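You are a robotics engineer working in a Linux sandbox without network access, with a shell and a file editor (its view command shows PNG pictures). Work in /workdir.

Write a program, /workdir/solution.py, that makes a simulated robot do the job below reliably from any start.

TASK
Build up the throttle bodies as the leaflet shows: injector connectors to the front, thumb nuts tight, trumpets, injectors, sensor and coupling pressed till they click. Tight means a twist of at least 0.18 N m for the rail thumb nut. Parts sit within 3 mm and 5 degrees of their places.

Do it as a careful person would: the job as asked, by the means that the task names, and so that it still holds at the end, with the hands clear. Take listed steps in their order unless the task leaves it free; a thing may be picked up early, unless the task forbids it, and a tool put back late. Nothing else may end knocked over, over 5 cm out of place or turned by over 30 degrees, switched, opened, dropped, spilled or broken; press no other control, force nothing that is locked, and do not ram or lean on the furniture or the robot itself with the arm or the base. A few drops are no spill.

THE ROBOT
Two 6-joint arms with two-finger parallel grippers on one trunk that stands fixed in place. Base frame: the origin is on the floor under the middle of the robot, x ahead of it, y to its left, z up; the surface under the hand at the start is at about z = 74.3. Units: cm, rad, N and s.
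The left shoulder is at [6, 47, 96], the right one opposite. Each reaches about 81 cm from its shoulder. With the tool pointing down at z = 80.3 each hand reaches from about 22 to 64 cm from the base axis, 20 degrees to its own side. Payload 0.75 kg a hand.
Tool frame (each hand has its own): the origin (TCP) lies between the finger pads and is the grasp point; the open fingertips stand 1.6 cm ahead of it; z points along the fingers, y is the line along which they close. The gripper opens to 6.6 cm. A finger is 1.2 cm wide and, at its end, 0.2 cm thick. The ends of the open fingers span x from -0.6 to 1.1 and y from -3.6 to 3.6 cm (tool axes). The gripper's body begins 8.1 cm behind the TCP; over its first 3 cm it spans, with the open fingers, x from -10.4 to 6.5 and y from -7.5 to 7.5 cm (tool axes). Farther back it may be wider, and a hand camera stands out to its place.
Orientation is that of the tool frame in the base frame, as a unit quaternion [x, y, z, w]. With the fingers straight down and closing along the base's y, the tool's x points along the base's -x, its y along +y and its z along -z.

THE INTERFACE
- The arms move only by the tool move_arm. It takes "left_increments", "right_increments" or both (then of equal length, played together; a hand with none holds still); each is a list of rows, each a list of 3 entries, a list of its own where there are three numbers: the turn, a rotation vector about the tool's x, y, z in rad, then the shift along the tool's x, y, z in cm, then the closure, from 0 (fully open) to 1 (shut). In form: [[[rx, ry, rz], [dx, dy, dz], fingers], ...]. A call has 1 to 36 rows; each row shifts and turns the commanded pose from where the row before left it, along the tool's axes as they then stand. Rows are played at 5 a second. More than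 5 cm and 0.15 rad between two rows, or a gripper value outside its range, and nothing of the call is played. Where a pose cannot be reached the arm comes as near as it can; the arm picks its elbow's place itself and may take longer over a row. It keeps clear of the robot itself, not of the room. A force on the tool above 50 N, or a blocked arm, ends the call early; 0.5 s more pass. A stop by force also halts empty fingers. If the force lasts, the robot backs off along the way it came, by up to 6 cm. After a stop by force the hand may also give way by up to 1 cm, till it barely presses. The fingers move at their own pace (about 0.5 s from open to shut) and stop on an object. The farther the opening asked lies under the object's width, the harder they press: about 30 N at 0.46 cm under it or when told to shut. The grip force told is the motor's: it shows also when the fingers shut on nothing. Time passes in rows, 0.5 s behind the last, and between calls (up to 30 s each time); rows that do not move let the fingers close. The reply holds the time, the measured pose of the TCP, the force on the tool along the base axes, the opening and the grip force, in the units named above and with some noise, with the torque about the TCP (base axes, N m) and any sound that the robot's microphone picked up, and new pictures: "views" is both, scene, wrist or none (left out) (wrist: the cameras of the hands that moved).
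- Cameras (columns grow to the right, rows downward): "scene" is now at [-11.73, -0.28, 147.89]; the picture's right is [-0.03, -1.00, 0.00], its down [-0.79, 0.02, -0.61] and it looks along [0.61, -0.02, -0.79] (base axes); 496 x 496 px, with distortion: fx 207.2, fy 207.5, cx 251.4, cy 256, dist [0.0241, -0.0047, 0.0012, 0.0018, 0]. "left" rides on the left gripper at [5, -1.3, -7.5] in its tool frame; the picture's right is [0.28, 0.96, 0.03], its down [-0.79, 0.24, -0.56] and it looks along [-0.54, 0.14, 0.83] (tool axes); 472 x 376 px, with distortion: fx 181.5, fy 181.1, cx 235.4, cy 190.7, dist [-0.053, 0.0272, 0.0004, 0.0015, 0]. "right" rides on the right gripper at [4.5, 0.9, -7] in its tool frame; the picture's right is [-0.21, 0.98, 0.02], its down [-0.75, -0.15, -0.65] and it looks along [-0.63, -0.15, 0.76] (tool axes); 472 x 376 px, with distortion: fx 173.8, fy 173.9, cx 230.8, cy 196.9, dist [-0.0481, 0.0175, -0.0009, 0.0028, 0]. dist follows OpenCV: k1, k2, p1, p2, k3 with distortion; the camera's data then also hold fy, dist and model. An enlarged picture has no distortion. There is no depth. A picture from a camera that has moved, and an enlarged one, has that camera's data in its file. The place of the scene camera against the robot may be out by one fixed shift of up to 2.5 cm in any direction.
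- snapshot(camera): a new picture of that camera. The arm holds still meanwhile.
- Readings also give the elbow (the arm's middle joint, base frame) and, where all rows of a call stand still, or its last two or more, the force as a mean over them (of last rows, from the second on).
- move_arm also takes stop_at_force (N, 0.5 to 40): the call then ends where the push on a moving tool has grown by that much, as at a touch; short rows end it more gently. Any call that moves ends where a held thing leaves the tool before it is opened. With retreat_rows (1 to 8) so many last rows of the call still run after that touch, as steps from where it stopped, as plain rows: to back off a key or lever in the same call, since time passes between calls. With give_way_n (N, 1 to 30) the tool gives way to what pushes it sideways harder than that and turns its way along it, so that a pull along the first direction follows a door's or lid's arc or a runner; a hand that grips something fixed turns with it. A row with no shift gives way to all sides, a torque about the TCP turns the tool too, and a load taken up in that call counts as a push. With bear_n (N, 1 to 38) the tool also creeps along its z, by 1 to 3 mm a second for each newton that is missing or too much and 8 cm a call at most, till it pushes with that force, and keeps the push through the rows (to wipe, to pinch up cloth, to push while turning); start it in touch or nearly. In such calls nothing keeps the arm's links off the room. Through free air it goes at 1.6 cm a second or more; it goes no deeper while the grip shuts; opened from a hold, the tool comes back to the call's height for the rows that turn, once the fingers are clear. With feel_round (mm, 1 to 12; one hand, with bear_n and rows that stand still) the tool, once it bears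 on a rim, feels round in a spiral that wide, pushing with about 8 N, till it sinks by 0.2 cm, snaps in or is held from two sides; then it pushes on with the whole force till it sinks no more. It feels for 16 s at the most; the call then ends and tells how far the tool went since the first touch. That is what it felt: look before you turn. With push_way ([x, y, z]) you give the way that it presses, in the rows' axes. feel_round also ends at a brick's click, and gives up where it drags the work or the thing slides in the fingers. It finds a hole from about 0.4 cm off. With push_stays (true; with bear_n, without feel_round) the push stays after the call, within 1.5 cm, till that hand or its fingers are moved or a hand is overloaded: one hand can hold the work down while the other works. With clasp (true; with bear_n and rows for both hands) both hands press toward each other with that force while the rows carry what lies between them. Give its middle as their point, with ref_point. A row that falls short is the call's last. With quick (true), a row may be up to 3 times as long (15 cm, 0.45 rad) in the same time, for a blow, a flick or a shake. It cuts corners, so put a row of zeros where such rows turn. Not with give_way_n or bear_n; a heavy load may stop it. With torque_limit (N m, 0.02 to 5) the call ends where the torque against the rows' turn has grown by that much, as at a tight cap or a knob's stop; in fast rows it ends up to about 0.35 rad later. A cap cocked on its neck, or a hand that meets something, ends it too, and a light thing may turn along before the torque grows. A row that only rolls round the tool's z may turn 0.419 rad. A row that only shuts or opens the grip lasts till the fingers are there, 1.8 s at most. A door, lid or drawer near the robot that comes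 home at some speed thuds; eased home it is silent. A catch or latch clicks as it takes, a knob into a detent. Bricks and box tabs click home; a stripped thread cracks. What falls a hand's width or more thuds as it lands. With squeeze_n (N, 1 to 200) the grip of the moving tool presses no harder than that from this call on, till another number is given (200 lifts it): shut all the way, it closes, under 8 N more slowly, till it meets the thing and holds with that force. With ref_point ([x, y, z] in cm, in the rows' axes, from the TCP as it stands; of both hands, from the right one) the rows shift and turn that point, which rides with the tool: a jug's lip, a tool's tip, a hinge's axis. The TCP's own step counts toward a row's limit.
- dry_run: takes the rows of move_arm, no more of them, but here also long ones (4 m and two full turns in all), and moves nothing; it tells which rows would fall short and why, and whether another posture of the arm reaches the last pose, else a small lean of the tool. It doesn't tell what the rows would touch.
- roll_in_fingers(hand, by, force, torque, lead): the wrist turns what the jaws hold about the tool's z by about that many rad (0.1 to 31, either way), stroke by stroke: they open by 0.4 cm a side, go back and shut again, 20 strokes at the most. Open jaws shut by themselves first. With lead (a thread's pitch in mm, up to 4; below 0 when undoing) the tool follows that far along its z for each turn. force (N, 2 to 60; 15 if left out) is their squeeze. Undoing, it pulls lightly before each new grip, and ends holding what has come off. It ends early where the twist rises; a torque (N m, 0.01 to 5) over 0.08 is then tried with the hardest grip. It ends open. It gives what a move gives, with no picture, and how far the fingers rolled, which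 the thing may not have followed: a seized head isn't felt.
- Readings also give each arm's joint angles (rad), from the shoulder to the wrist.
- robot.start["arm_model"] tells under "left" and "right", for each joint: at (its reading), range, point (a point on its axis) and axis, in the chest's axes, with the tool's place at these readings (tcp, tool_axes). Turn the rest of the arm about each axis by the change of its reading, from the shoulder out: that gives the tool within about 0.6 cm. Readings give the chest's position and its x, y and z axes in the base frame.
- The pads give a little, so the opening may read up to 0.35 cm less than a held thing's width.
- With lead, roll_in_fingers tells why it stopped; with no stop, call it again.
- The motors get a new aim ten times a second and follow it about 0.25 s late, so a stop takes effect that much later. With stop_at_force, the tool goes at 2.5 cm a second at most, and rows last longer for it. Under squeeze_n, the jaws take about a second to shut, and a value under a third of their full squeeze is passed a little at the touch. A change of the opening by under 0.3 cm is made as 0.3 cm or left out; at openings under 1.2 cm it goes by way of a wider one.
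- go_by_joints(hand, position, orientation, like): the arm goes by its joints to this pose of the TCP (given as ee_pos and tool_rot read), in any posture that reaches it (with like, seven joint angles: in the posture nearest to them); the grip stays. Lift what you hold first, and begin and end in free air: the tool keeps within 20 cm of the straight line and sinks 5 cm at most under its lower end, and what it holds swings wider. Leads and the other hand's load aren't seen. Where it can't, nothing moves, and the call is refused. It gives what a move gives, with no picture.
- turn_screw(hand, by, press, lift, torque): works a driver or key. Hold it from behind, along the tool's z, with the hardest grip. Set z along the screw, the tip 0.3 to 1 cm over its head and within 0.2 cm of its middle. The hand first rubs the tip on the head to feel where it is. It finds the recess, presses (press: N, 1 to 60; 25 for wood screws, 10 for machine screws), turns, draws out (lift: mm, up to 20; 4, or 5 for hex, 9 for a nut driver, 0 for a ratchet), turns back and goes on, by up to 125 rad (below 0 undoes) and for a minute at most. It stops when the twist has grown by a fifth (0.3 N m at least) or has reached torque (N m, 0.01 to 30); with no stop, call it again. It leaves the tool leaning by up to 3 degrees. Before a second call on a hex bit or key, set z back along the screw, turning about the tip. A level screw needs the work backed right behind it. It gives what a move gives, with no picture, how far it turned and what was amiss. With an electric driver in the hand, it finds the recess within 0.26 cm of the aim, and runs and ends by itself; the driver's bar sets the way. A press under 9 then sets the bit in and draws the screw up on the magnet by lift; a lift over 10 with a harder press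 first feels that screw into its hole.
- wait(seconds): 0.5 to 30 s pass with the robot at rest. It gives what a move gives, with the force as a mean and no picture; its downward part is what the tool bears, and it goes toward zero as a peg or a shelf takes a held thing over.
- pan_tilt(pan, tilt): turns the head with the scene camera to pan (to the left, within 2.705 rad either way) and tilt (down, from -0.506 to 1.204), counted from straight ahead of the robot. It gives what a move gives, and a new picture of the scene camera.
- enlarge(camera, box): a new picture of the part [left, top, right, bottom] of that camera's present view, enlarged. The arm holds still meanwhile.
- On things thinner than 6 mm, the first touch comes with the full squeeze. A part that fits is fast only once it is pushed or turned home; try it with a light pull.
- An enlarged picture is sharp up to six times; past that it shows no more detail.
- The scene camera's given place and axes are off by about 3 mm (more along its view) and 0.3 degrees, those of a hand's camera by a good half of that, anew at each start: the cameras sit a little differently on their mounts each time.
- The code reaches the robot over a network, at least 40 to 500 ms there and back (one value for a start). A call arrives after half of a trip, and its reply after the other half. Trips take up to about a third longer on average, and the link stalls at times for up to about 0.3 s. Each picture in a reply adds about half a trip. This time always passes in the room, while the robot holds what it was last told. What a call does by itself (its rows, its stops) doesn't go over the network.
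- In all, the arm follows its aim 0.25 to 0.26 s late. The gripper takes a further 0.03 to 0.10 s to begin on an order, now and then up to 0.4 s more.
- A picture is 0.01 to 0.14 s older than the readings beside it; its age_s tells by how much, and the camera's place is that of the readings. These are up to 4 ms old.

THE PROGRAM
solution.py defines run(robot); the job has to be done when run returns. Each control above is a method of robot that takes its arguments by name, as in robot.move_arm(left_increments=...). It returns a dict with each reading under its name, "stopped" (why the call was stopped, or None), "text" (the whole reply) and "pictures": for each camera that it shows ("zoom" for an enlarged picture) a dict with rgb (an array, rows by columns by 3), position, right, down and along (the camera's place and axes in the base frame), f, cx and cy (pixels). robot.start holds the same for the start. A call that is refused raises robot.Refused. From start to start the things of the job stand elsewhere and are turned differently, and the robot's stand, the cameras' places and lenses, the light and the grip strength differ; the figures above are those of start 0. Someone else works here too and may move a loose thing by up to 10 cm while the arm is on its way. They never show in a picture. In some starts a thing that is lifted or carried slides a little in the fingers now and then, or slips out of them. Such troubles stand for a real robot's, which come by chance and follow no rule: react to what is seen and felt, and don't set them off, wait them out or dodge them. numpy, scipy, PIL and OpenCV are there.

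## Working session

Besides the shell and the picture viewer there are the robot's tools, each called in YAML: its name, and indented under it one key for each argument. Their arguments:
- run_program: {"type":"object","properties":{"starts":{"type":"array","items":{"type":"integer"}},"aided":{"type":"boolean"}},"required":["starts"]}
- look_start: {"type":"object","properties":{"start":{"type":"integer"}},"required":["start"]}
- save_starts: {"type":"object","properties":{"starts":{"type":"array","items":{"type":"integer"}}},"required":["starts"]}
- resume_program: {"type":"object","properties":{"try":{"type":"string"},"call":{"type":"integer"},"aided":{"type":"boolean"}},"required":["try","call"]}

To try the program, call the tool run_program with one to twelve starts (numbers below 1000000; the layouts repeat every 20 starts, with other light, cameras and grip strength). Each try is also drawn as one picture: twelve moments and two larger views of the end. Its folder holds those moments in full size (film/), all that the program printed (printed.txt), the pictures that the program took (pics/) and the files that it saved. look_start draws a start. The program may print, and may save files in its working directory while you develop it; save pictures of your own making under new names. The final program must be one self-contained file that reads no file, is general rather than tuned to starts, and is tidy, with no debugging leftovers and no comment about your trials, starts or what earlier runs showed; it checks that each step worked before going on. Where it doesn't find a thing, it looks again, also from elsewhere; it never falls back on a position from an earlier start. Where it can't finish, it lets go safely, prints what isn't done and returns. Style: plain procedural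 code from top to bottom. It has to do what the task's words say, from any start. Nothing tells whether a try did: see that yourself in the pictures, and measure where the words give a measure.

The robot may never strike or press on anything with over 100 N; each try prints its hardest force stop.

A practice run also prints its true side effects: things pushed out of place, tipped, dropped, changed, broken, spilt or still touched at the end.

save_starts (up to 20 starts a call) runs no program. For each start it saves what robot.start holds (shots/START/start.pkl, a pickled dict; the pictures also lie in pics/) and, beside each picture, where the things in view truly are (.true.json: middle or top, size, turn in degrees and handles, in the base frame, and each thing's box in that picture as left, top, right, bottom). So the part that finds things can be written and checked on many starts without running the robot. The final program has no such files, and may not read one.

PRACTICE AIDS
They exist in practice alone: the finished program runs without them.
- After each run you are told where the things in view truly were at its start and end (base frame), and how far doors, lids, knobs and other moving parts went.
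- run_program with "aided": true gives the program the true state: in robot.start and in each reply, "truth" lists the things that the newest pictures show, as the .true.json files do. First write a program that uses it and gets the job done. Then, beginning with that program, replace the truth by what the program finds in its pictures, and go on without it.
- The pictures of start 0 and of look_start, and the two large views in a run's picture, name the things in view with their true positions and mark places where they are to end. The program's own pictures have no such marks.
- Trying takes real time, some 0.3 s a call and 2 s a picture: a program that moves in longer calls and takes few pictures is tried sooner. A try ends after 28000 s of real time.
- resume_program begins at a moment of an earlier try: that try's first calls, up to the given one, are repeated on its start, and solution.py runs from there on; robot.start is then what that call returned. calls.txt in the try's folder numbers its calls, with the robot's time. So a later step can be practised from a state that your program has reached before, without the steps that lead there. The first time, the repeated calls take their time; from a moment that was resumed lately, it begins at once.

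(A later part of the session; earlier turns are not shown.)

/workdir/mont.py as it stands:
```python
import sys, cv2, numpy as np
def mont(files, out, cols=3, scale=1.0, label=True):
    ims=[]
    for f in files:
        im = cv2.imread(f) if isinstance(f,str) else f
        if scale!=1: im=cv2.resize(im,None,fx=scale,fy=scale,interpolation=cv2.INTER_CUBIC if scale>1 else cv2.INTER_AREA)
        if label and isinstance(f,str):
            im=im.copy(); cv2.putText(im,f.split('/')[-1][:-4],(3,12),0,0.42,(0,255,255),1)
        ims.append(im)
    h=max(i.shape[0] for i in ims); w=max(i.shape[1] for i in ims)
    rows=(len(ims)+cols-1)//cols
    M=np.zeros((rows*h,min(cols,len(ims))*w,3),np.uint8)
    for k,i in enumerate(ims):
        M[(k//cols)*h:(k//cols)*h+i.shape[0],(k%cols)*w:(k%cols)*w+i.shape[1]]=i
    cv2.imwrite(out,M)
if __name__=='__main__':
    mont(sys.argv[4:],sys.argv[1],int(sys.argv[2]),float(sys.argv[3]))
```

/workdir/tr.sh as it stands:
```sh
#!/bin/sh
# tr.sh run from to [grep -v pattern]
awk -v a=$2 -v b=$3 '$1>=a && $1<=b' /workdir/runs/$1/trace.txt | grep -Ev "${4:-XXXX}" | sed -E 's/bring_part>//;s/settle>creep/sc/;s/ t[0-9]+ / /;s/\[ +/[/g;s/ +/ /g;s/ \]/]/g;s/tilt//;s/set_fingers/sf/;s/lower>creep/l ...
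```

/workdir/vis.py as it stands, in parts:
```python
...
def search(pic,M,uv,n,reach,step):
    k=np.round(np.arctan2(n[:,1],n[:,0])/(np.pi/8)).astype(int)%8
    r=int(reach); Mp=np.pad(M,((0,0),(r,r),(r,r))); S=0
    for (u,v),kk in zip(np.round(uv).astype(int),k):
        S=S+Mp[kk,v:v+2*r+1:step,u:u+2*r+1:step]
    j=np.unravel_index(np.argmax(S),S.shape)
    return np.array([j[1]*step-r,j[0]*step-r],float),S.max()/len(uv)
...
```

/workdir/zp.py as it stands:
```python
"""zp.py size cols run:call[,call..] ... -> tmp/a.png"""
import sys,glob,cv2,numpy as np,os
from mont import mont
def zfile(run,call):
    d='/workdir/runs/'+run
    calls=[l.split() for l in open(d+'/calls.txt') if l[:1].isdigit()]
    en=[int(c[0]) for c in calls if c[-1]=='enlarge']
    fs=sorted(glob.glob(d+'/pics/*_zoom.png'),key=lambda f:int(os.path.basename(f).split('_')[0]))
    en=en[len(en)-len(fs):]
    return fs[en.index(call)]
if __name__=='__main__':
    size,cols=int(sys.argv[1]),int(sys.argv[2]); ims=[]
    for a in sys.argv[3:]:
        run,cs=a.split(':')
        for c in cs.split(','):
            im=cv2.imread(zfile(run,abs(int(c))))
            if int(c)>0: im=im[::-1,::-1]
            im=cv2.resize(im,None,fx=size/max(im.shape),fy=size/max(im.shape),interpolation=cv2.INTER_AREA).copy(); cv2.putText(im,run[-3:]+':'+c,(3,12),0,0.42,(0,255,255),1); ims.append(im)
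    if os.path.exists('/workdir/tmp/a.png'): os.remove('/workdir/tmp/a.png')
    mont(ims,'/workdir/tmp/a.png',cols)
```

View /workdir/tmp/a.png

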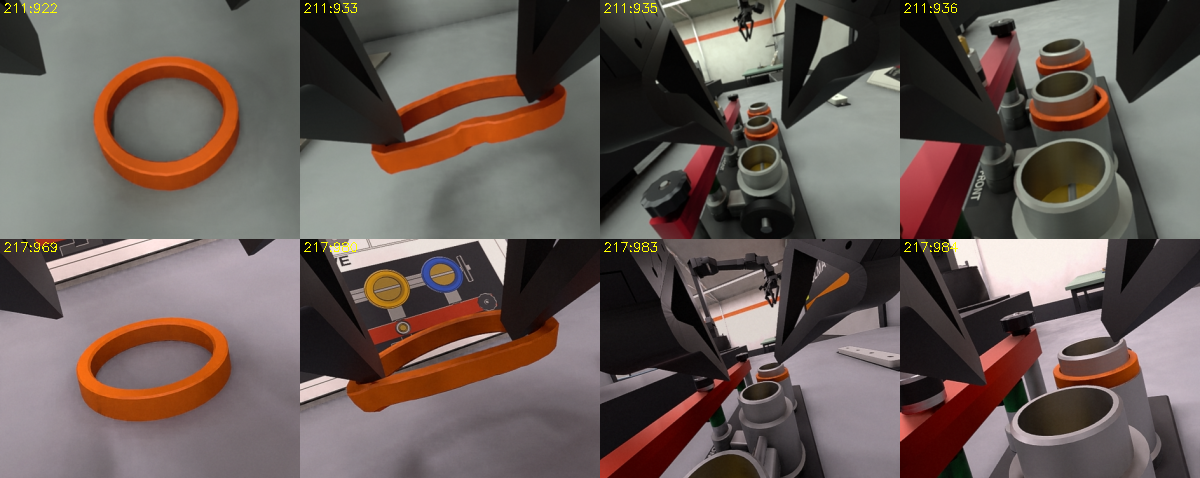

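```bash
cd /workdir && ./tr.sh 039_start211 946 975 | cut -c1-120 | head -20; sed -n '947,962p' runs/039_start211/calls.txt | tr '\n' ';'; echo; sed -n '994,1008p' runs/039_start217/calls.txt | tr '\n' ';'; cat src/c_vision.py
```

```text
948 survey>park>travel r - p[58.35 3.48 26.1] [0. 0.8] yaw-108.9 F[1 -1 4] gap0.8 g0.1 T0.02 
951 SEE survey s bank [0.36 -0.32 -0.01 0.02 -0.02 -0.09] q 0.69
951 SEE still_there s ring [0. 0. 0. 0. 0. 0.] q 0.0
955 SEE survey s bank [-0.01 0. -0.01 0.02 -0.02 -0.02] q 0.68
957 survey>travel l - p[-11.55 7.98 21.44] [3.6 4.] yaw-132.8 F[1 0 2] gap5.5 g0.1 T0.0 
963 survey>park>travel l - p[-58.62 0.31 25.99] [0.2 -0.1] yaw-68.5 F[2 1 4] gap5.5 g0.1 T-0.02 
964 survey>travel r - p[10.33 8.64 22.26] [-4.2 4.3] yaw-44.4 F[1 1 3] gap0.8 g0.1 T-0.03 
968 survey>park>travel r - p[57.7 3.16 25.82] [-0.2 -0.2] yaw-108.8 F[3 0 3] gap0.8 g0.0 T0.0 
969 survey>travel l - p[-19.31 -9.39 21.82] [-1.8 0.] yaw-178.4 F[0 0 3] gap5.5 g0.0 T0.03 
972 survey>park>travel l - p[-58.61 0.44 26.14] [0.2 -0.] yaw-68.3 F[2 1 4] gap5.5 g0.1 T0.0 
973 survey>travel r - p[18.94 -8.25 22.42] [1.3 0.1] yaw0.9 F[0 0 3] gap0.8 g0.1 T-0.04 
947 1872.2 s move_arm;948 1873.9 s move_arm;949 1874.3 s enlarge;950 1874.8 s enlarge;951 1875.3 s enlarge;952 1876.2 s enlarge;953 1876.8 s enlarge;954 1877.3 s enlarge;955 1878.1 s enlarge;956 1878.9 s enlarge;957 1885.2 s move_arm;958 1885.6 s enlarge;959 1886.2 s enlarge;960 1886.8 s enlarge;961 1887.4 s enlarge;962 1887.9 s enlarge;
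994 1800.1 s go_by_joints;995 1808.2 s move_arm;996 1811.2 s move_arm;997 1811.5 s enlarge;998 1811.9 s enlarge;999 1812.3 s enlarge;1000 1813.1 s enlarge;1001 1819.1 s move_arm;1002 1819.4 s enlarge;1003 1821.7 s move_arm;1004 1823.1 s move_arm;1005 1824.7 s move_arm;1006 1826.5 s move_arm;1007 1827.9 s move_arm;1008 1829.8 s move_arm;# ---------------------------------------------------------------- pictures

HUES = {'r': (0, 10), 'o': (18, 10), 'y': (44, 14), 'g': (130, 40), 'b': (220, 25)}
SURE = 0.52


def given_pose(picture):
    """A camera's pose as the robot reports it."""
    axes = Rotation.from_matrix(np.c_[picture['right'], picture['down'], picture['along']])
    return frame(axes.as_matrix(), picture['position'])


def camera_pose(camera, given, errors):
    """Where a camera truly is, by the calibrated errors."""
    if camera == 'scene':
        return given @ turn(*errors)
    mount = job.arms[camera].mount
    joints = inverse_kinematics(camera, given @ inverse(mount))
    return true_pose(camera, joints, errors) @ nudge(errors[16:], mount[:3, 3]) @ mount


def zoom(camera, point=None, radius=None, window=None):
    """An enlarged picture of the ball round a point, or of a window of the camera's view."""
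    lens = job.lenses[camera]
    if window is None:
        given = given_pose(lens) if camera == 'scene' else read_pose(camera) @ job.arms[camera].mount
        ray = apply(inverse(camera_pose(camera, given, job.errors[camera])), point)
        depth, size = max(ray[2], 1.0), np.array(lens['rgb'].shape[1::-1])
        half = size / 2 * np.clip(2 * lens['f'] * radius * norm(ray) / depth ** 2 / size[1], 1 / 6, 1)
        flat = ray[:2] / depth
        middle = (lens['cx'], lens['cy']) + lens['f'] * flat * (1 + lens.get('dist', [0])[0] * min(flat @ flat, 1))
        middle = np.clip(middle, half, size - half)
        window = np.r_[middle - half, middle + half]
    shot = job.robot.enlarge(camera=camera, box=[float(v) for v in window])['pictures']['zoom']
    given = given_pose(shot)
    return Record(camera=camera, rgb=shot['rgb'], f=shot['f'], middle=np.array([shot['cx'], shot['cy']]), given=given,
                  pose=camera_pose(camera, given, job.errors[camera]), maps={}, screens=[])


def project(picture, points):
    rays = apply(inverse(picture.pose), points)
    return picture.middle + picture.f * rays[..., :2] / np.maximum(rays[..., 2:], 1e-3)


def sight(picture, pixels):
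    """The world directions of pixels."""
    flat = (np.asarray(pixels) - picture.middle) / picture.f
    return unit(flat @ picture.pose[:3, :2].T + picture.pose[:3, 2])


def at_height(picture, pixels, height):
    rays, eye = sight(picture, pixels), picture.pose[:3, 3]
    return eye + rays * (height - eye[2]) / np.minimum(rays[..., 2:], -1e-3)


def gradients(picture):
    if 'gradients' not in picture.maps:
        image = np.log(cv2.GaussianBlur(picture.rgb.astype(np.float32), (0, 0), 1.0) + 30)
        picture.maps['gradients'] = [cv2.Sobel(image, cv2.CV_32F, k, 1 - k, scale=1 / 8) for k in (1, 0)]
    return picture.maps['gradients']


def edge_maps(picture):
    """For eight directions, how well each pixel suits an edge with that normal."""
    if 'edges' not in picture.maps:
        gx, gy = gradients(picture)
        xx, xy, yy = (gx * gx).sum(2), (gx * gy).sum(2), (gy * gy).sum(2)
        across = [np.sqrt(abs(c * c * xx + 2 * c * s * xy + s * s * yy))
                  for c, s in ((float(np.cos(a)), float(np.sin(a))) for a in np.arange(8) * np.pi / 8)]
        maps = []
        for k in range(8):
            strength = np.maximum(across[k] - 1.5 * across[k - 4] - 0.01, 0)
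            strength = cv2.GaussianBlur(strength / (strength + 0.05), (0, 0), 2.0)
            maps.append(strength - 0.7 * cv2.blur(strength, (25, 25)))
        picture.maps['edges'] = maps
    return picture.maps['edges']


def colour_maps(picture):
    """How surely each pixel has each of the telling colours."""
    if 'colours' not in picture.maps:
        image = cv2.GaussianBlur((picture.rgb / job.greys[picture.camera]).astype(np.float32), (0, 0), 0.8)
        hue, saturation, value = cv2.split(cv2.cvtColor(image, cv2.COLOR_RGB2HSV))
        vivid = np.clip((saturation * value / (value + 0.15) - 0.12) / 0.15, 0, 1)
        maps = {colour: vivid * np.clip(3 - 2 * abs((hue - middle + 180) % 360 - 180) / width, 0, 1)
                for colour, (middle, width) in HUES.items()}
        dark = np.clip((0.6 - value) / 0.15, 0, 1)
        picture.maps['colours'] = dict(maps, k=dark * (1 - vivid), s=(1 - dark) * (1 - vivid))
    return picture.maps['colours']


def in_view(picture, shape, pose, points):
    """Which points of a shape show: in the picture, and behind neither the shape nor one of the picture's screens."""
    world, eye = apply(pose, points), picture.pose[:3, 3]
    pixels = project(picture, world)
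    shown = ((pixels > 2) & (pixels < np.array(picture.rgb.shape[1::-1]) - 3)).all(1)
    for body, place in [(shape, pose)] + picture.screens:
        near = shown & (norm(np.cross(unit(world - eye), apply(place, body.centre) - eye), axis=1) < body.radius)
        if near.any():
            back = inverse(place)
            shown[near] = ~hidden(body, apply(back, world[near]), apply(back, eye))
    return shown


def plainness(picture, shape, pose):
    """1 for a shape in plain view, less for one of which little shows."""
    return min(1, 0.4 + 2.5 * in_view(picture, shape, pose, shape.skin[::len(shape.skin) // 400 * 2 + 1]).mean())


def edge_samples(picture, shape, pose, spacing=4):
    """World points, pixels and pixel normals of the edges that a shape should show."""
    eye = apply(inverse(pose), picture.pose[:3, 3])
    pixel = norm(eye - shape.centre) / picture.f
    points, tangents = contour(shape, eye, max(1, round(3 * spacing * pixel / shape.mesh)))
    shown = in_view(picture, shape, pose, points)
    world = apply(pose, points[shown])
    pixels = project(picture, world)
    run = project(picture, apply(pose, (points + pixel * tangents)[shown])) - pixels
    keep = norm(run, axis=1) > 0.25
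    return world[keep], pixels[keep], unit(run[keep, ::-1] * (1, -1))


def nearest_edges(picture, pixels, normals, reach):
    """How far along each normal the likeliest edge lies, and its weight."""
    steps = np.arange(-reach, reach + 0.1, 0.5)
    x, y = ((pixels[:, k, None] + steps * normals[:, k, None]).astype(np.float32) for k in (0, 1))
    gx, gy = (cv2.remap(g, x, y, cv2.INTER_CUBIC) for g in gradients(picture))
    nx, ny = normals.T[:, :, None, None]
    across, along = norm(gx * nx + gy * ny, axis=2), norm(gx * ny - gy * nx, axis=2)
    left, mid, right = across[:, :-2], across[:, 1:-1], across[:, 2:]
    weight = ((mid >= left) & (mid > right) & (mid > 0.025) & (along[:, 1:-1] < 0.5 * mid)) * mid / (mid + 0.08)
    offset = steps[1:-1] + 0.25 * np.clip((left - right) / np.minimum(left - 2 * mid + right, -1e-9), -1, 1)
    best = np.arange(len(pixels)), (weight * np.exp(-0.5 * (offset / (0.6 * reach)) ** 2)).argmax(1)
    return offset[best], weight[best]


def fit(pictures, shape, pose, spread, axes=np.eye(3), expected=None, reaches=(8, 6, 4, 3, 2, 2)):
    """Fits a pose to the edges in pictures. The spread tells how far it may shift along and turn about the axes.

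    Gives the pose, the share of its edges that were found, and the information on a nudge about the shape's centre.
    """
    expected = pose if expected is None else expected
    both = np.kron(np.eye(2), axes)
    prior = both @ np.diag(1 / np.square(spread)) @ both.T
    for reach in reaches:
        pivot = apply(pose, shape.centre)
        rows = []
        for picture in pictures:
            world, pixels, normals = edge_samples(picture, shape, pose)
            if len(world):
                slopes = [((project(picture, apply(nudge(step, pivot), world)) - pixels) * normals).sum(1) / 1e-4
                          for step in 1e-4 * np.eye(6)]
                rows.append(np.array([*slopes, *nearest_edges(picture, pixels, normals, reach)]))
        if not rows:
            return pose, 0.0, prior
        rows = np.hstack(rows)
        slopes, offsets, step = rows[:6], rows[6], np.zeros(6)
        pull = prior @ step_of(expected @ inverse(pose), pivot)
        for width in (0.5, 0.5, 0.25, 0.25, 0.25):
            weights = 0.3 * rows[7] / (1 + ((offsets - step @ slopes) / (width * reach)) ** 2) ** 2
            information = (slopes * weights) @ slopes.T + prior
            step = np.linalg.solve(information, slopes @ (weights * offsets) + pull)
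        pose = nudge(step, pivot) @ pose
    return pose, np.mean((rows[7] > 0) & (abs(offsets - step @ slopes) < reaches[-1] / 2)), information


def best_shift(layers, reach, stride):
    """The pixel shift at which points collect most from their maps; a layer is (map, pixels, weight)."""
    reach = int(reach / stride + 1) * stride
    total = np.zeros((2 * reach // stride + 1,) * 2, np.float32)
    for image, pixels, weight in layers:
        if len(pixels):
            padded = cv2.copyMakeBorder(image, reach, reach, reach, reach, cv2.BORDER_CONSTANT)
            total += weight * sum(padded[v:v + 2 * reach + 1:stride, u:u + 2 * reach + 1:stride]
                                  for u, v in pixels.round().astype(int))
    return np.array(np.unravel_index(total.argmax(), total.shape))[::-1] * stride - reach, total.max()


def edge_layers(picture, shape, pose, spacing):
    _, pixels, normals = edge_samples(picture, shape, pose, spacing)
    ways = np.round(bearing(normals.T) / (np.pi / 8)) % 8
    return [(image, pixels[ways == k], 1 / (len(pixels) + 5)) for k, image in enumerate(edge_maps(picture))]


def colour_layers(picture, shape, pose):
    maps = colour_maps(picture)
    picks = np.flatnonzero(np.isin(shape.colours, list(maps)))
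    picks = picks[::len(picks) // 400 * 2 + 1]
    picks = picks[in_view(picture, shape, pose, shape.skin[picks])]
    pixels = [project(picture, apply(pose, shape.skin[picks[shape.colours[picks] == colour]])) for colour in maps]
    total = sum(np.sqrt(len(some)) for some in pixels) + 0.5
    return [(image, some, 1 / total / np.sqrt(len(some))) for image, some in zip(maps.values(), pixels) if len(some)]


def swing(picture, point, pixels):
    """The turn about the camera that moves a point's image by so many pixels."""
    eye = picture.pose[:3, 3]
    axis = np.cross(unit(point - eye), sight(picture, project(picture, point) + pixels))
    return nudge(np.r_[0, 0, 0, axis], eye)


def rubber(picture, place):
    """The patches of the rings' colour round a place, each as points a millimetre apart on its level."""
    points = place + np.mgrid[-7:7:0.1, -7:7:0.1, 0:1].T[0]
    pixels = project(picture, points).astype(np.float32)
    mask = (cv2.remap(colour_maps(picture)['o'], pixels, None, cv2.INTER_LINEAR) > 0.5).astype(np.uint8)
    count, labels = cv2.connectedComponents(cv2.dilate(cv2.erode(mask, np.ones((3, 3))), np.ones((7, 7))))
    return [points[mask * labels == label] for label in range(1, count)]


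def match_limp(picture, place, reach):
    """Looks for a ring that is out of round, by its colour and size alone; gives its pose, or None."""
    for points in sorted(rubber(picture, place[2] + 0.4), key=lambda points: norm(points.mean(0) - place)):
        middle, sides, _ = cv2.minAreaRect(points[:, :2].astype(np.float32))
        if 400 < len(points) < 1600 and 4 < max(sides) < 7.5 and min(sides) > 2 and norm(middle - place[:2]) < reach:
            return shift(*middle, place[2])
    return None


def match(picture, kind, guesses, reach, spread, axes=np.eye(3)):
    """Looks for a thing within so many cm of some guessed poses; gives the best pose and a score from 0 to 1."""
    shape, starts, results = shape_of(kind), [], []
    for guess in guesses:
        centre = apply(guess, shape.centre)
        size = picture.f / norm(centre - picture.pose[:3, 3])
        layers = edge_layers(picture, shape, guess, np.clip(shape.radius * size / 12, 2, 8))
        layers += [(image, pixels, weight / 3) for image, pixels, weight in colour_layers(picture, shape, guess)]
        pixels, score = best_shift(layers, reach * size, 2)
        pose = shift(*(apply(swing(picture, centre, pixels), centre) - centre)) @ guess
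        starts.append((score * plainness(picture, shape, pose), guess, pose))
    starts[1:] = sorted(starts[1:], key=lambda start: -start[0])
    reaches = np.round(np.geomspace(np.clip(shape.radius * size / 9, 4, 12), 3, 7))
    for _, guess, pose in starts[:5]:
        pose, found, _ = fit([picture], shape, pose, spread, axes, guess, reaches)
        score = np.sqrt(found * sum(weight * image[tuple(pixels.round().astype(int).T[::-1])].sum()
                                    for image, pixels, weight in colour_layers(picture, shape, pose)))
        results.append((pose, score))
    limp = match_limp(picture, guesses[0][:3, 3], reach + 1) if kind == 'ring' else None
    if limp is not None:
        results.append((limp, SURE + 0.02))
    return max(results, key=lambda result: result[1] * (1.1 if result[0][2, 2] > 0.9 else 1))
```

```bash
cd /workdir && python3 zp.py 400 3 039_start211:-949,-951,-952 039_start217:-997,-999,-1000
```

```text
(no output)
```

View /workdir/tmp/a.png

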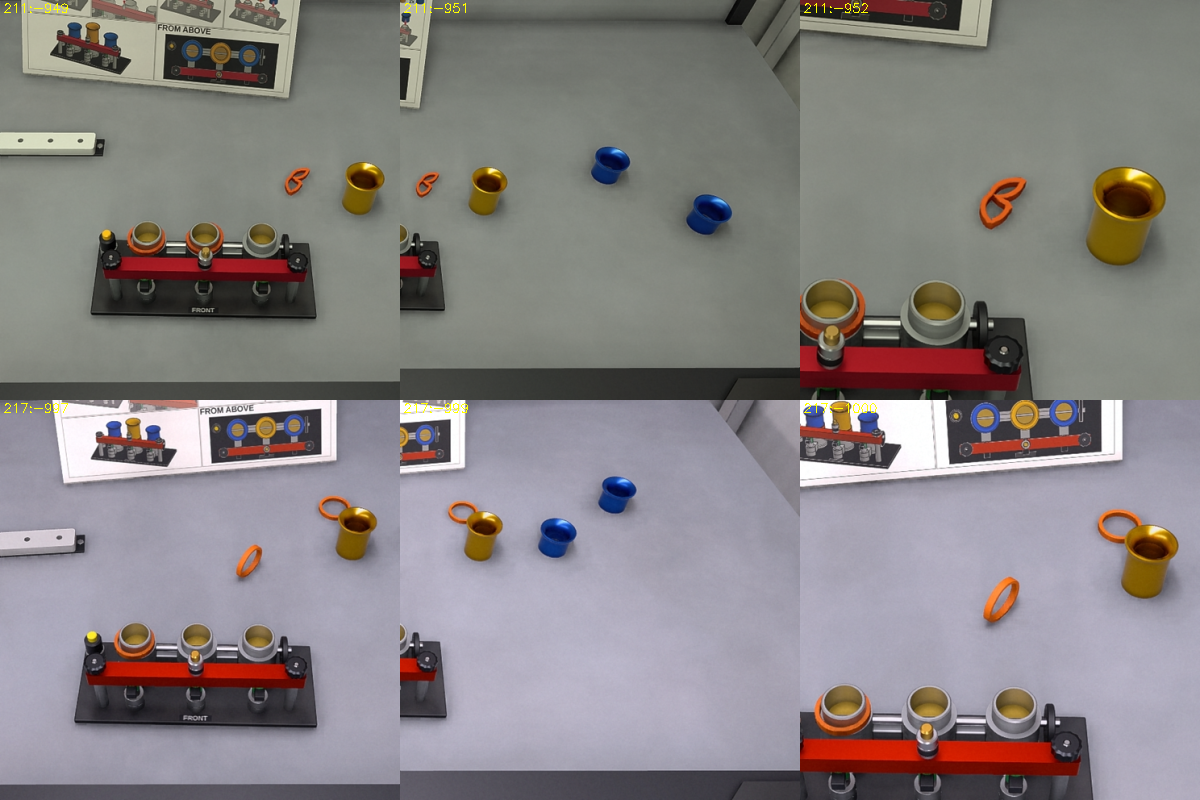

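```bash
cd /workdir && cat > rl.py <<'E'
import sys,re,glob,numpy as np
for d in sorted(sum((glob.glob('/workdir/runs/%s*/trace.txt'%a) for a in sys.argv[1:]),[])):
    L=open(d).read().split('\n'); out=[]
    for i,l in enumerate(L):
        if re.search(r'(pick>creep|tow>glide) . ring',l) and 'set_fingers' in L[i-1]:
            t=np.radians([float(x) for x in re.search(r'tilt\[(.*?)\]',L[i-1]).group(1).split()]); out.append('%s:%d'%(l.split()[0],np.degrees(np.arcsin(min(1,np.linalg.norm(np.sin(t)))))))
        if 'PRINT' in l and 'ring' in l: out.append('!')
        if 'sweep_ring>glide' in l: out.append('S')
        if 'push_ring>glide' in l: out.append('P')
    if out: print(d.split('/')[3],' '.join(out)[:150])
E
python3 rl.py 036 037 038 039
```

```text
036_start115 100:0 143:16 170:7 201:7
037_start115 P P
038_start115 S S
039_start200 124:0 146:0 769:7 S 816:15 S S 894:15 S
039_start202 125:0
039_start204 113:0
039_start206 145:0
039_start207 167:0 827:16 S 884:6 S 939:7 S
039_start211 143:0 808:16 S 858:7 S 932:33 ! ! ! ! ! ! ! ! ! ! ! ! !
039_start213 143:0
039_start217 929:16 S 979:48 ! 1037:23 ! ! ! ! ! ! ! ! ! ! ! ! ! !
```

```bash
cd /workdir && cat t35.py; ./tr.sh 039_start206 100 215 'SEE survey|park|identify' | cut -c1-125 | grep -E 'slide|PRINT|EVENT|MARK' | head -50
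```

```text
from sv import *
import sys
o,T,q=load(102); out=[]
def pick(part,h,g):
    a=job.arms[h]; a.load=part; a.grasp=g; job.reply[h+'_finger_gap']=PARTS[part.kind].width; out.append(f" {part.kind[:2]}.{h[0]}{np.degrees(np.arccos(-(part.pose@g)[2,2])):.0f}")
def put_down(h,goals):
    a=job.arms[h]; g=best_goal(h,goals); out.append(f"/{norm(g[:2,3]-a.load.pose[:2,3]):.0f}"+'L'*int(g[2,2]<.9)); a.load.pose=g; a.load=None
def insert(h,seat):
    a=job.arms[h]; a.load.seat=seat@shift(z=-1.7*(a.load.kind=='ring')); a.load=None; move_bank(job.bank.pose); out.append('')
def slide(d): out.append(f' d{d} |'); move_bank(bank_path(0)[-1])
lib.pick=pick; lib.put_down=put_down; lib.insert=insert; lib.slide_bank=slide; lib.survey=lambda *a:None
for s in map(int,sys.argv[1:]):
    by=t2.things(s); b=by['throttle body bank'][0]; job.scale=b['size'][0]/30; job.bank=Record(kind='bank',pose=true_pose_of(b,job.scale),seat=np.eye(4)); job.table=job.bank.pose[2,3]
    from_truth(dict(bank=b,truth=[t for L in by.values() for t in L])); t0=time.time(); out.clear()
    try:
        for _ in range(9):
            if bring_bank(): break
        for kind,place in STEPS:
            seat=shift(*np.array(place)*job.scale); ps=[p for p in things_of(kind) if p.seat is None]
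            for _ in range(4*bool(ps)):
                bring_part(ps,seat)
                if not out[-1]: break
    except Trouble as e: out.append(str(e))
    print(s,''.join(out),round(time.time()-t0),flush=True)
157 bring_bank>slide_bank>travel l - p[-9.53 -3.28 7.81] [55.1 1.7] yaw-176.9 F[-9 9 3] gap3.5 g0.0 T-0.19 
159 slide_bank>sc l - p[-9.35 -3.11 4.16] [56.4 1.9] yaw-177.5 F[-8 7 4] gap3.5 g0.1 T-0.19 
160 bring_bank>slide_bank>sf l - p[-9.3 -3.09 4.15] [56.2 2.1] yaw-177.6 F[-4 7 3] gap1.25 g33.1 T-0.02 
161 bring_bank>slide_bank>travel r - p[10.68 -3.47 7.24] [-0.5 0.8] yaw-48.4 F[2 -1 3] gap3.37 g0.1 T0.03 
163 slide_bank>sc r - p[10.76 -3.59 3.25] [0.4 -0.3] yaw-47.4 F[-1 -1 3] gap3.37 g0.1 T0.01 
164 slide_bank>sc r - p[10.62 -3.28 3.23] [-0.4 0.2] yaw-47.5 F[2 1 3] gap3.37 g0.0 T0.02 
165 bring_bank>slide_bank>sf r - p[10.7 -3.22 3.24] [-0.2 0.3] yaw-47.5 F[0 0 3] gap1.25 g33.1 T0.03 
166 EVENT move_arm {'stopped in row 16 (left hand)': 'the held thing left the tool; the commanded pose is now the measured on
166 bring_bank>slide_bank l - p[-16.23 -9.17 4.48] [55.2 1.9] yaw-177.7 F[-2 2 0] gap0.0 g25.9 T0.12 
166 bring_bank>slide_bank r - p[5.17 -8.43 2.83] [0.7 0.] yaw-48.0 F[1 1 -5] gap1.25 g33.2 T0.06 
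166 PRINT Trying again: a move was stopped: stopped in row 16 (left hand): the held thing left the tool; the commanded pose i
189 bring_bank>slide_bank>travel l - p[-9.88 -3.46 7.26] [38.1 -8.2] yaw168.1 F[-2 1 2] gap3.4 g0.1 T-0.1 
191 slide_bank>sc l - p[-9.57 -3.86 3.39] [38.2 -9.1] yaw167.7 F[-10 8 2] gap3.4 g0.0 T0.17 
192 slide_bank>sc l - p[-9.62 -3.19 3.96] [38.9 -8.3] yaw167.3 F[9 -8 -2] gap3.4 g0.1 T-0.1 
193 slide_bank>sc l - p[-9.79 -3.33 3.49] [38.7 -8.3] yaw168.0 F[-9 8 2] gap3.4 g0.0 T0.14 
194 slide_bank>sc l - p[-9.82 -3.34 3.44] [38.6 -8.3] yaw168.1 F[-12 10 2] gap3.4 g0.0 T0.15 
195 slide_bank>sc l - p[-9.63 -3.41 3.44] [38.7 -8.5] yaw167.4 F[-6 7 3] gap3.4 g0.0 T-0.05 
196 bring_bank>slide_bank>sf l - p[-9.63 -3.35 3.4] [38.7 -8.3] yaw167.4 F[-7 7 2] gap1.25 g32.5 T0.12 
197 bring_bank>slide_bank>travel r - p[10.71 -3.42 7.27] [-0.9 0.9] yaw-54.1 F[2 1 3] gap3.37 g0.1 T0.01 
199 slide_bank>sc r - p[10.87 -3.55 3.26] [0.8 -1.5] yaw-52.7 F[0 0 4] gap3.37 g0.0 T-0.02 
200 slide_bank>sc r - p[10.88 -3.37 3.16] [1.1 -0.9] yaw-52.7 F[-3 -2 2] gap3.37 g0.1 T-0.03 
201 slide_bank>sc r - p[10.66 -3.3 3.07] [0.5 -0.8] yaw-53.1 F[-2 -1 3] gap3.37 g0.2 T0.01 
202 bring_bank>slide_bank>sf r - p[10.66 -3.11 3.08] [0.5 -0.3] yaw-53.3 F[-1 -1 5] gap1.25 g32.5 T-0.01 
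203 EVENT move_arm {'stopped in row 21 (left hand)': 'the held thing left the tool; the commanded pose is now the measured on
203 bring_bank>slide_bank l - p[-19.01 -13.79 3.4] [38.7 -8.6] yaw167.2 F[-5 4 1] gap0.0 g26.3 T0.14 
203 bring_bank>slide_bank r - p[3.13 -9.35 2.21] [2. -0.4] yaw-53.8 F[4 2 7] gap1.25 g32.8 T0.05 
203 PRINT Trying again: a move was stopped: stopped in row 21 (left hand): the held thing left the tool; the commanded pose i
```

```bash
cd /workdir && grep -n "see_load\|PRINT" runs/039_start206/trace.txt | cut -d: -f2- | cut -c1-130 | sed -n '8,40p'
```

```text
301 SEE see_load l injector [ 0.01 -0.01 -0.01  0.29 -0.23 -0.34] q 0.78
329 SEE see_load r injector [-0.01 -0.    0.    0.28 -1.96  0.31] q 0.77
352 SEE see_load l injector [ 0.07  0.01 -0.03 -0.32  0.33  0.43] q 0.74
355 SEE see_load l injector [ 0.03  0.02 -0.03  0.42 -0.34  0.72] q 0.74
377 SEE see_load r injector [ 0.12 -0.03 -0.14 -0.29 -0.27  0.47] q 0.69
379 SEE see_load r injector [-0.02 -0.03  0.07  0.13 -0.98 -0.4 ] q 0.67
405 PRINT Trying again: the fingers missed the injector
421 PRINT Trying again: the fingers missed the injector
437 PRINT Trying again: the fingers missed the injector
457 PRINT Trying again: the fingers missed the injector
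477 PRINT Trying again: the fingers missed the injector
494 PRINT Trying again: the fingers missed the injector
512 PRINT Trying again: the fingers missed the injector
528 PRINT Trying again: the fingers missed the injector
546 SEE see_load r injector [ 0.25 -0.09  0.03  2.63 -4.84  7.98] q 0.71
549 SEE see_load r injector [ 0.03  0.29  0.13 -0.19 -1.98  2.17] q 0.39
549 PRINT Trying again: the injector is not in the fingers as it should be
552 SEE see_load r injector [-0.    0.02 -0.14  2.43 -3.42  1.23] q 0.4
575 SEE see_load l nut [ 0.05  0.04 -0.03  0.62  1.    0.02] q 0.73
597 SEE see_load l nut [-0.1  -0.    0.14  0.59  1.57  0.35] q 0.73
622 SEE see_load l nut [-0.04  0.08  0.09  0.71  1.32  0.24] q 0.75
646 SEE see_load l nut [-0.13  0.02  0.11  0.52  1.35  0.29] q 0.75
669 SEE see_load l nut [0.   0.06 0.16 0.76 1.03 0.09] q 0.73
```

```bash
cd /workdir && ./tr.sh 039_start206 396 406 | cut -c1-120;  ./tr.sh 039_start206 538 549 | cut -c1-120; rm tmp/a.png; python3 mont.py tmp/a.png 4 0.7 $(ls runs/039_start206/v0{53[6-9],546,549,552}.jpg 2>/dev/null | tail -4)
```

```text
397 SEE survey s bank [0.24 -0.43 0.01 0.02 -0.02 0.09] q 0.67
398 pick>travel r - p[-3. 22. 9.18] [-21.3 25.7] yaw-49.0 F[3 2 3] gap4.49 g0.1 T0.04 
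399 SEE see_loose r injector [0.66 0.37 -0.22 -0.02 0.15 -1.58] q 0.8
400 pick>sc r - p[-4.06 22.86 7.23] [-23.9 28.] yaw-49.4 F[0 0 3] gap2.38 g0.0 T-0.03 
401 pick>sc r - p[-4.73 23.33 5.55] [-25.6 29.3] yaw-49.1 F[4 4 2] gap2.38 g0.1 T0.01 
402 pick>sc r - p[-4.49 23.55 5.42] [-25. 30.] yaw-50.0 F[-5 -4 3] gap2.38 g0.1 T0.03 
403 pick>sc r - p[-4.72 23.63 4.18] [-25.7 30.3] yaw-49.8 F[-11 -10 3] gap2.38 g0.2 T0.03 
404 pick>sc r - p[-4.98 23.77 4.44] [-26.4 30.7] yaw-49.8 F[-3 -2 -2] gap2.38 g0.0 T0.0 
405 pick>sf r - p[-4.97 23.8 4.45] [-26.4 30.8] yaw-49.8 F[1 0 0] gap1.32 g33.1 T0.03 
405 PRINT Trying again: the fingers missed the injector
538 pick>travel r - p[-3.15 22.79 9.24] [-27.3 19.5] yaw-37.7 F[4 3 2] gap4.49 g0.2 T0.01 
539 SEE see_loose r injector [-0. 0.03 0.01 0.03 0.02 0.32] q 0.81
540 pick>sc r - p[-3.78 22.95 6.91] [-28.7 19.8] yaw-36.6 F[-7 -5 2] gap2.38 g0.0 T0.07 
541 pick>sc r - p[-4.24 23.04 7.19] [-29.9 20.3] yaw-36.4 F[7 6 -2] gap2.38 g0.0 T0.05 
542 pick>sc r - p[-4.55 23.43 5.84] [-30.5 21.3] yaw-36.7 F[-5 -4 3] gap2.38 g0.1 T0.09 
543 pick>sc r - p[-5.03 23.68 4.68] [-31.1 22.6] yaw-36.4 F[-3 -3 3] gap2.38 g0.1 T0.07 
544 pick>sf r - p[-5.09 23.96 4.86] [-31.3 23.4] yaw-36.2 F[2 1 3] gap0.69 g33.1 T-0.04 
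545 pick>creep r injector p[-4.45 22.95 1.76] [-0.6 1.4] yaw8.4 F[0 3 -5] gap0.69 g32.6 T-0.05 
546 SEE see_load r injector [0.25 -0.09 0.03 2.63 -4.84 7.98] q 0.71
547 insert>travel r injector p[-6.83 -3.11 5.44] [0.7 -0.2] yaw0.1 F[1 3 3] gap0.66 g33.2 T-0.09 
548 SEE see_bank r bank [-0.31 0.48 -0.11 -0.31 0.89 -0.56] q 0.58
549 SEE see_load r injector [0.03 0.29 0.13 -0.19 -1.98 2.17] q 0.39
549 PRINT Trying again: the injector is not in the fingers as it should be
```

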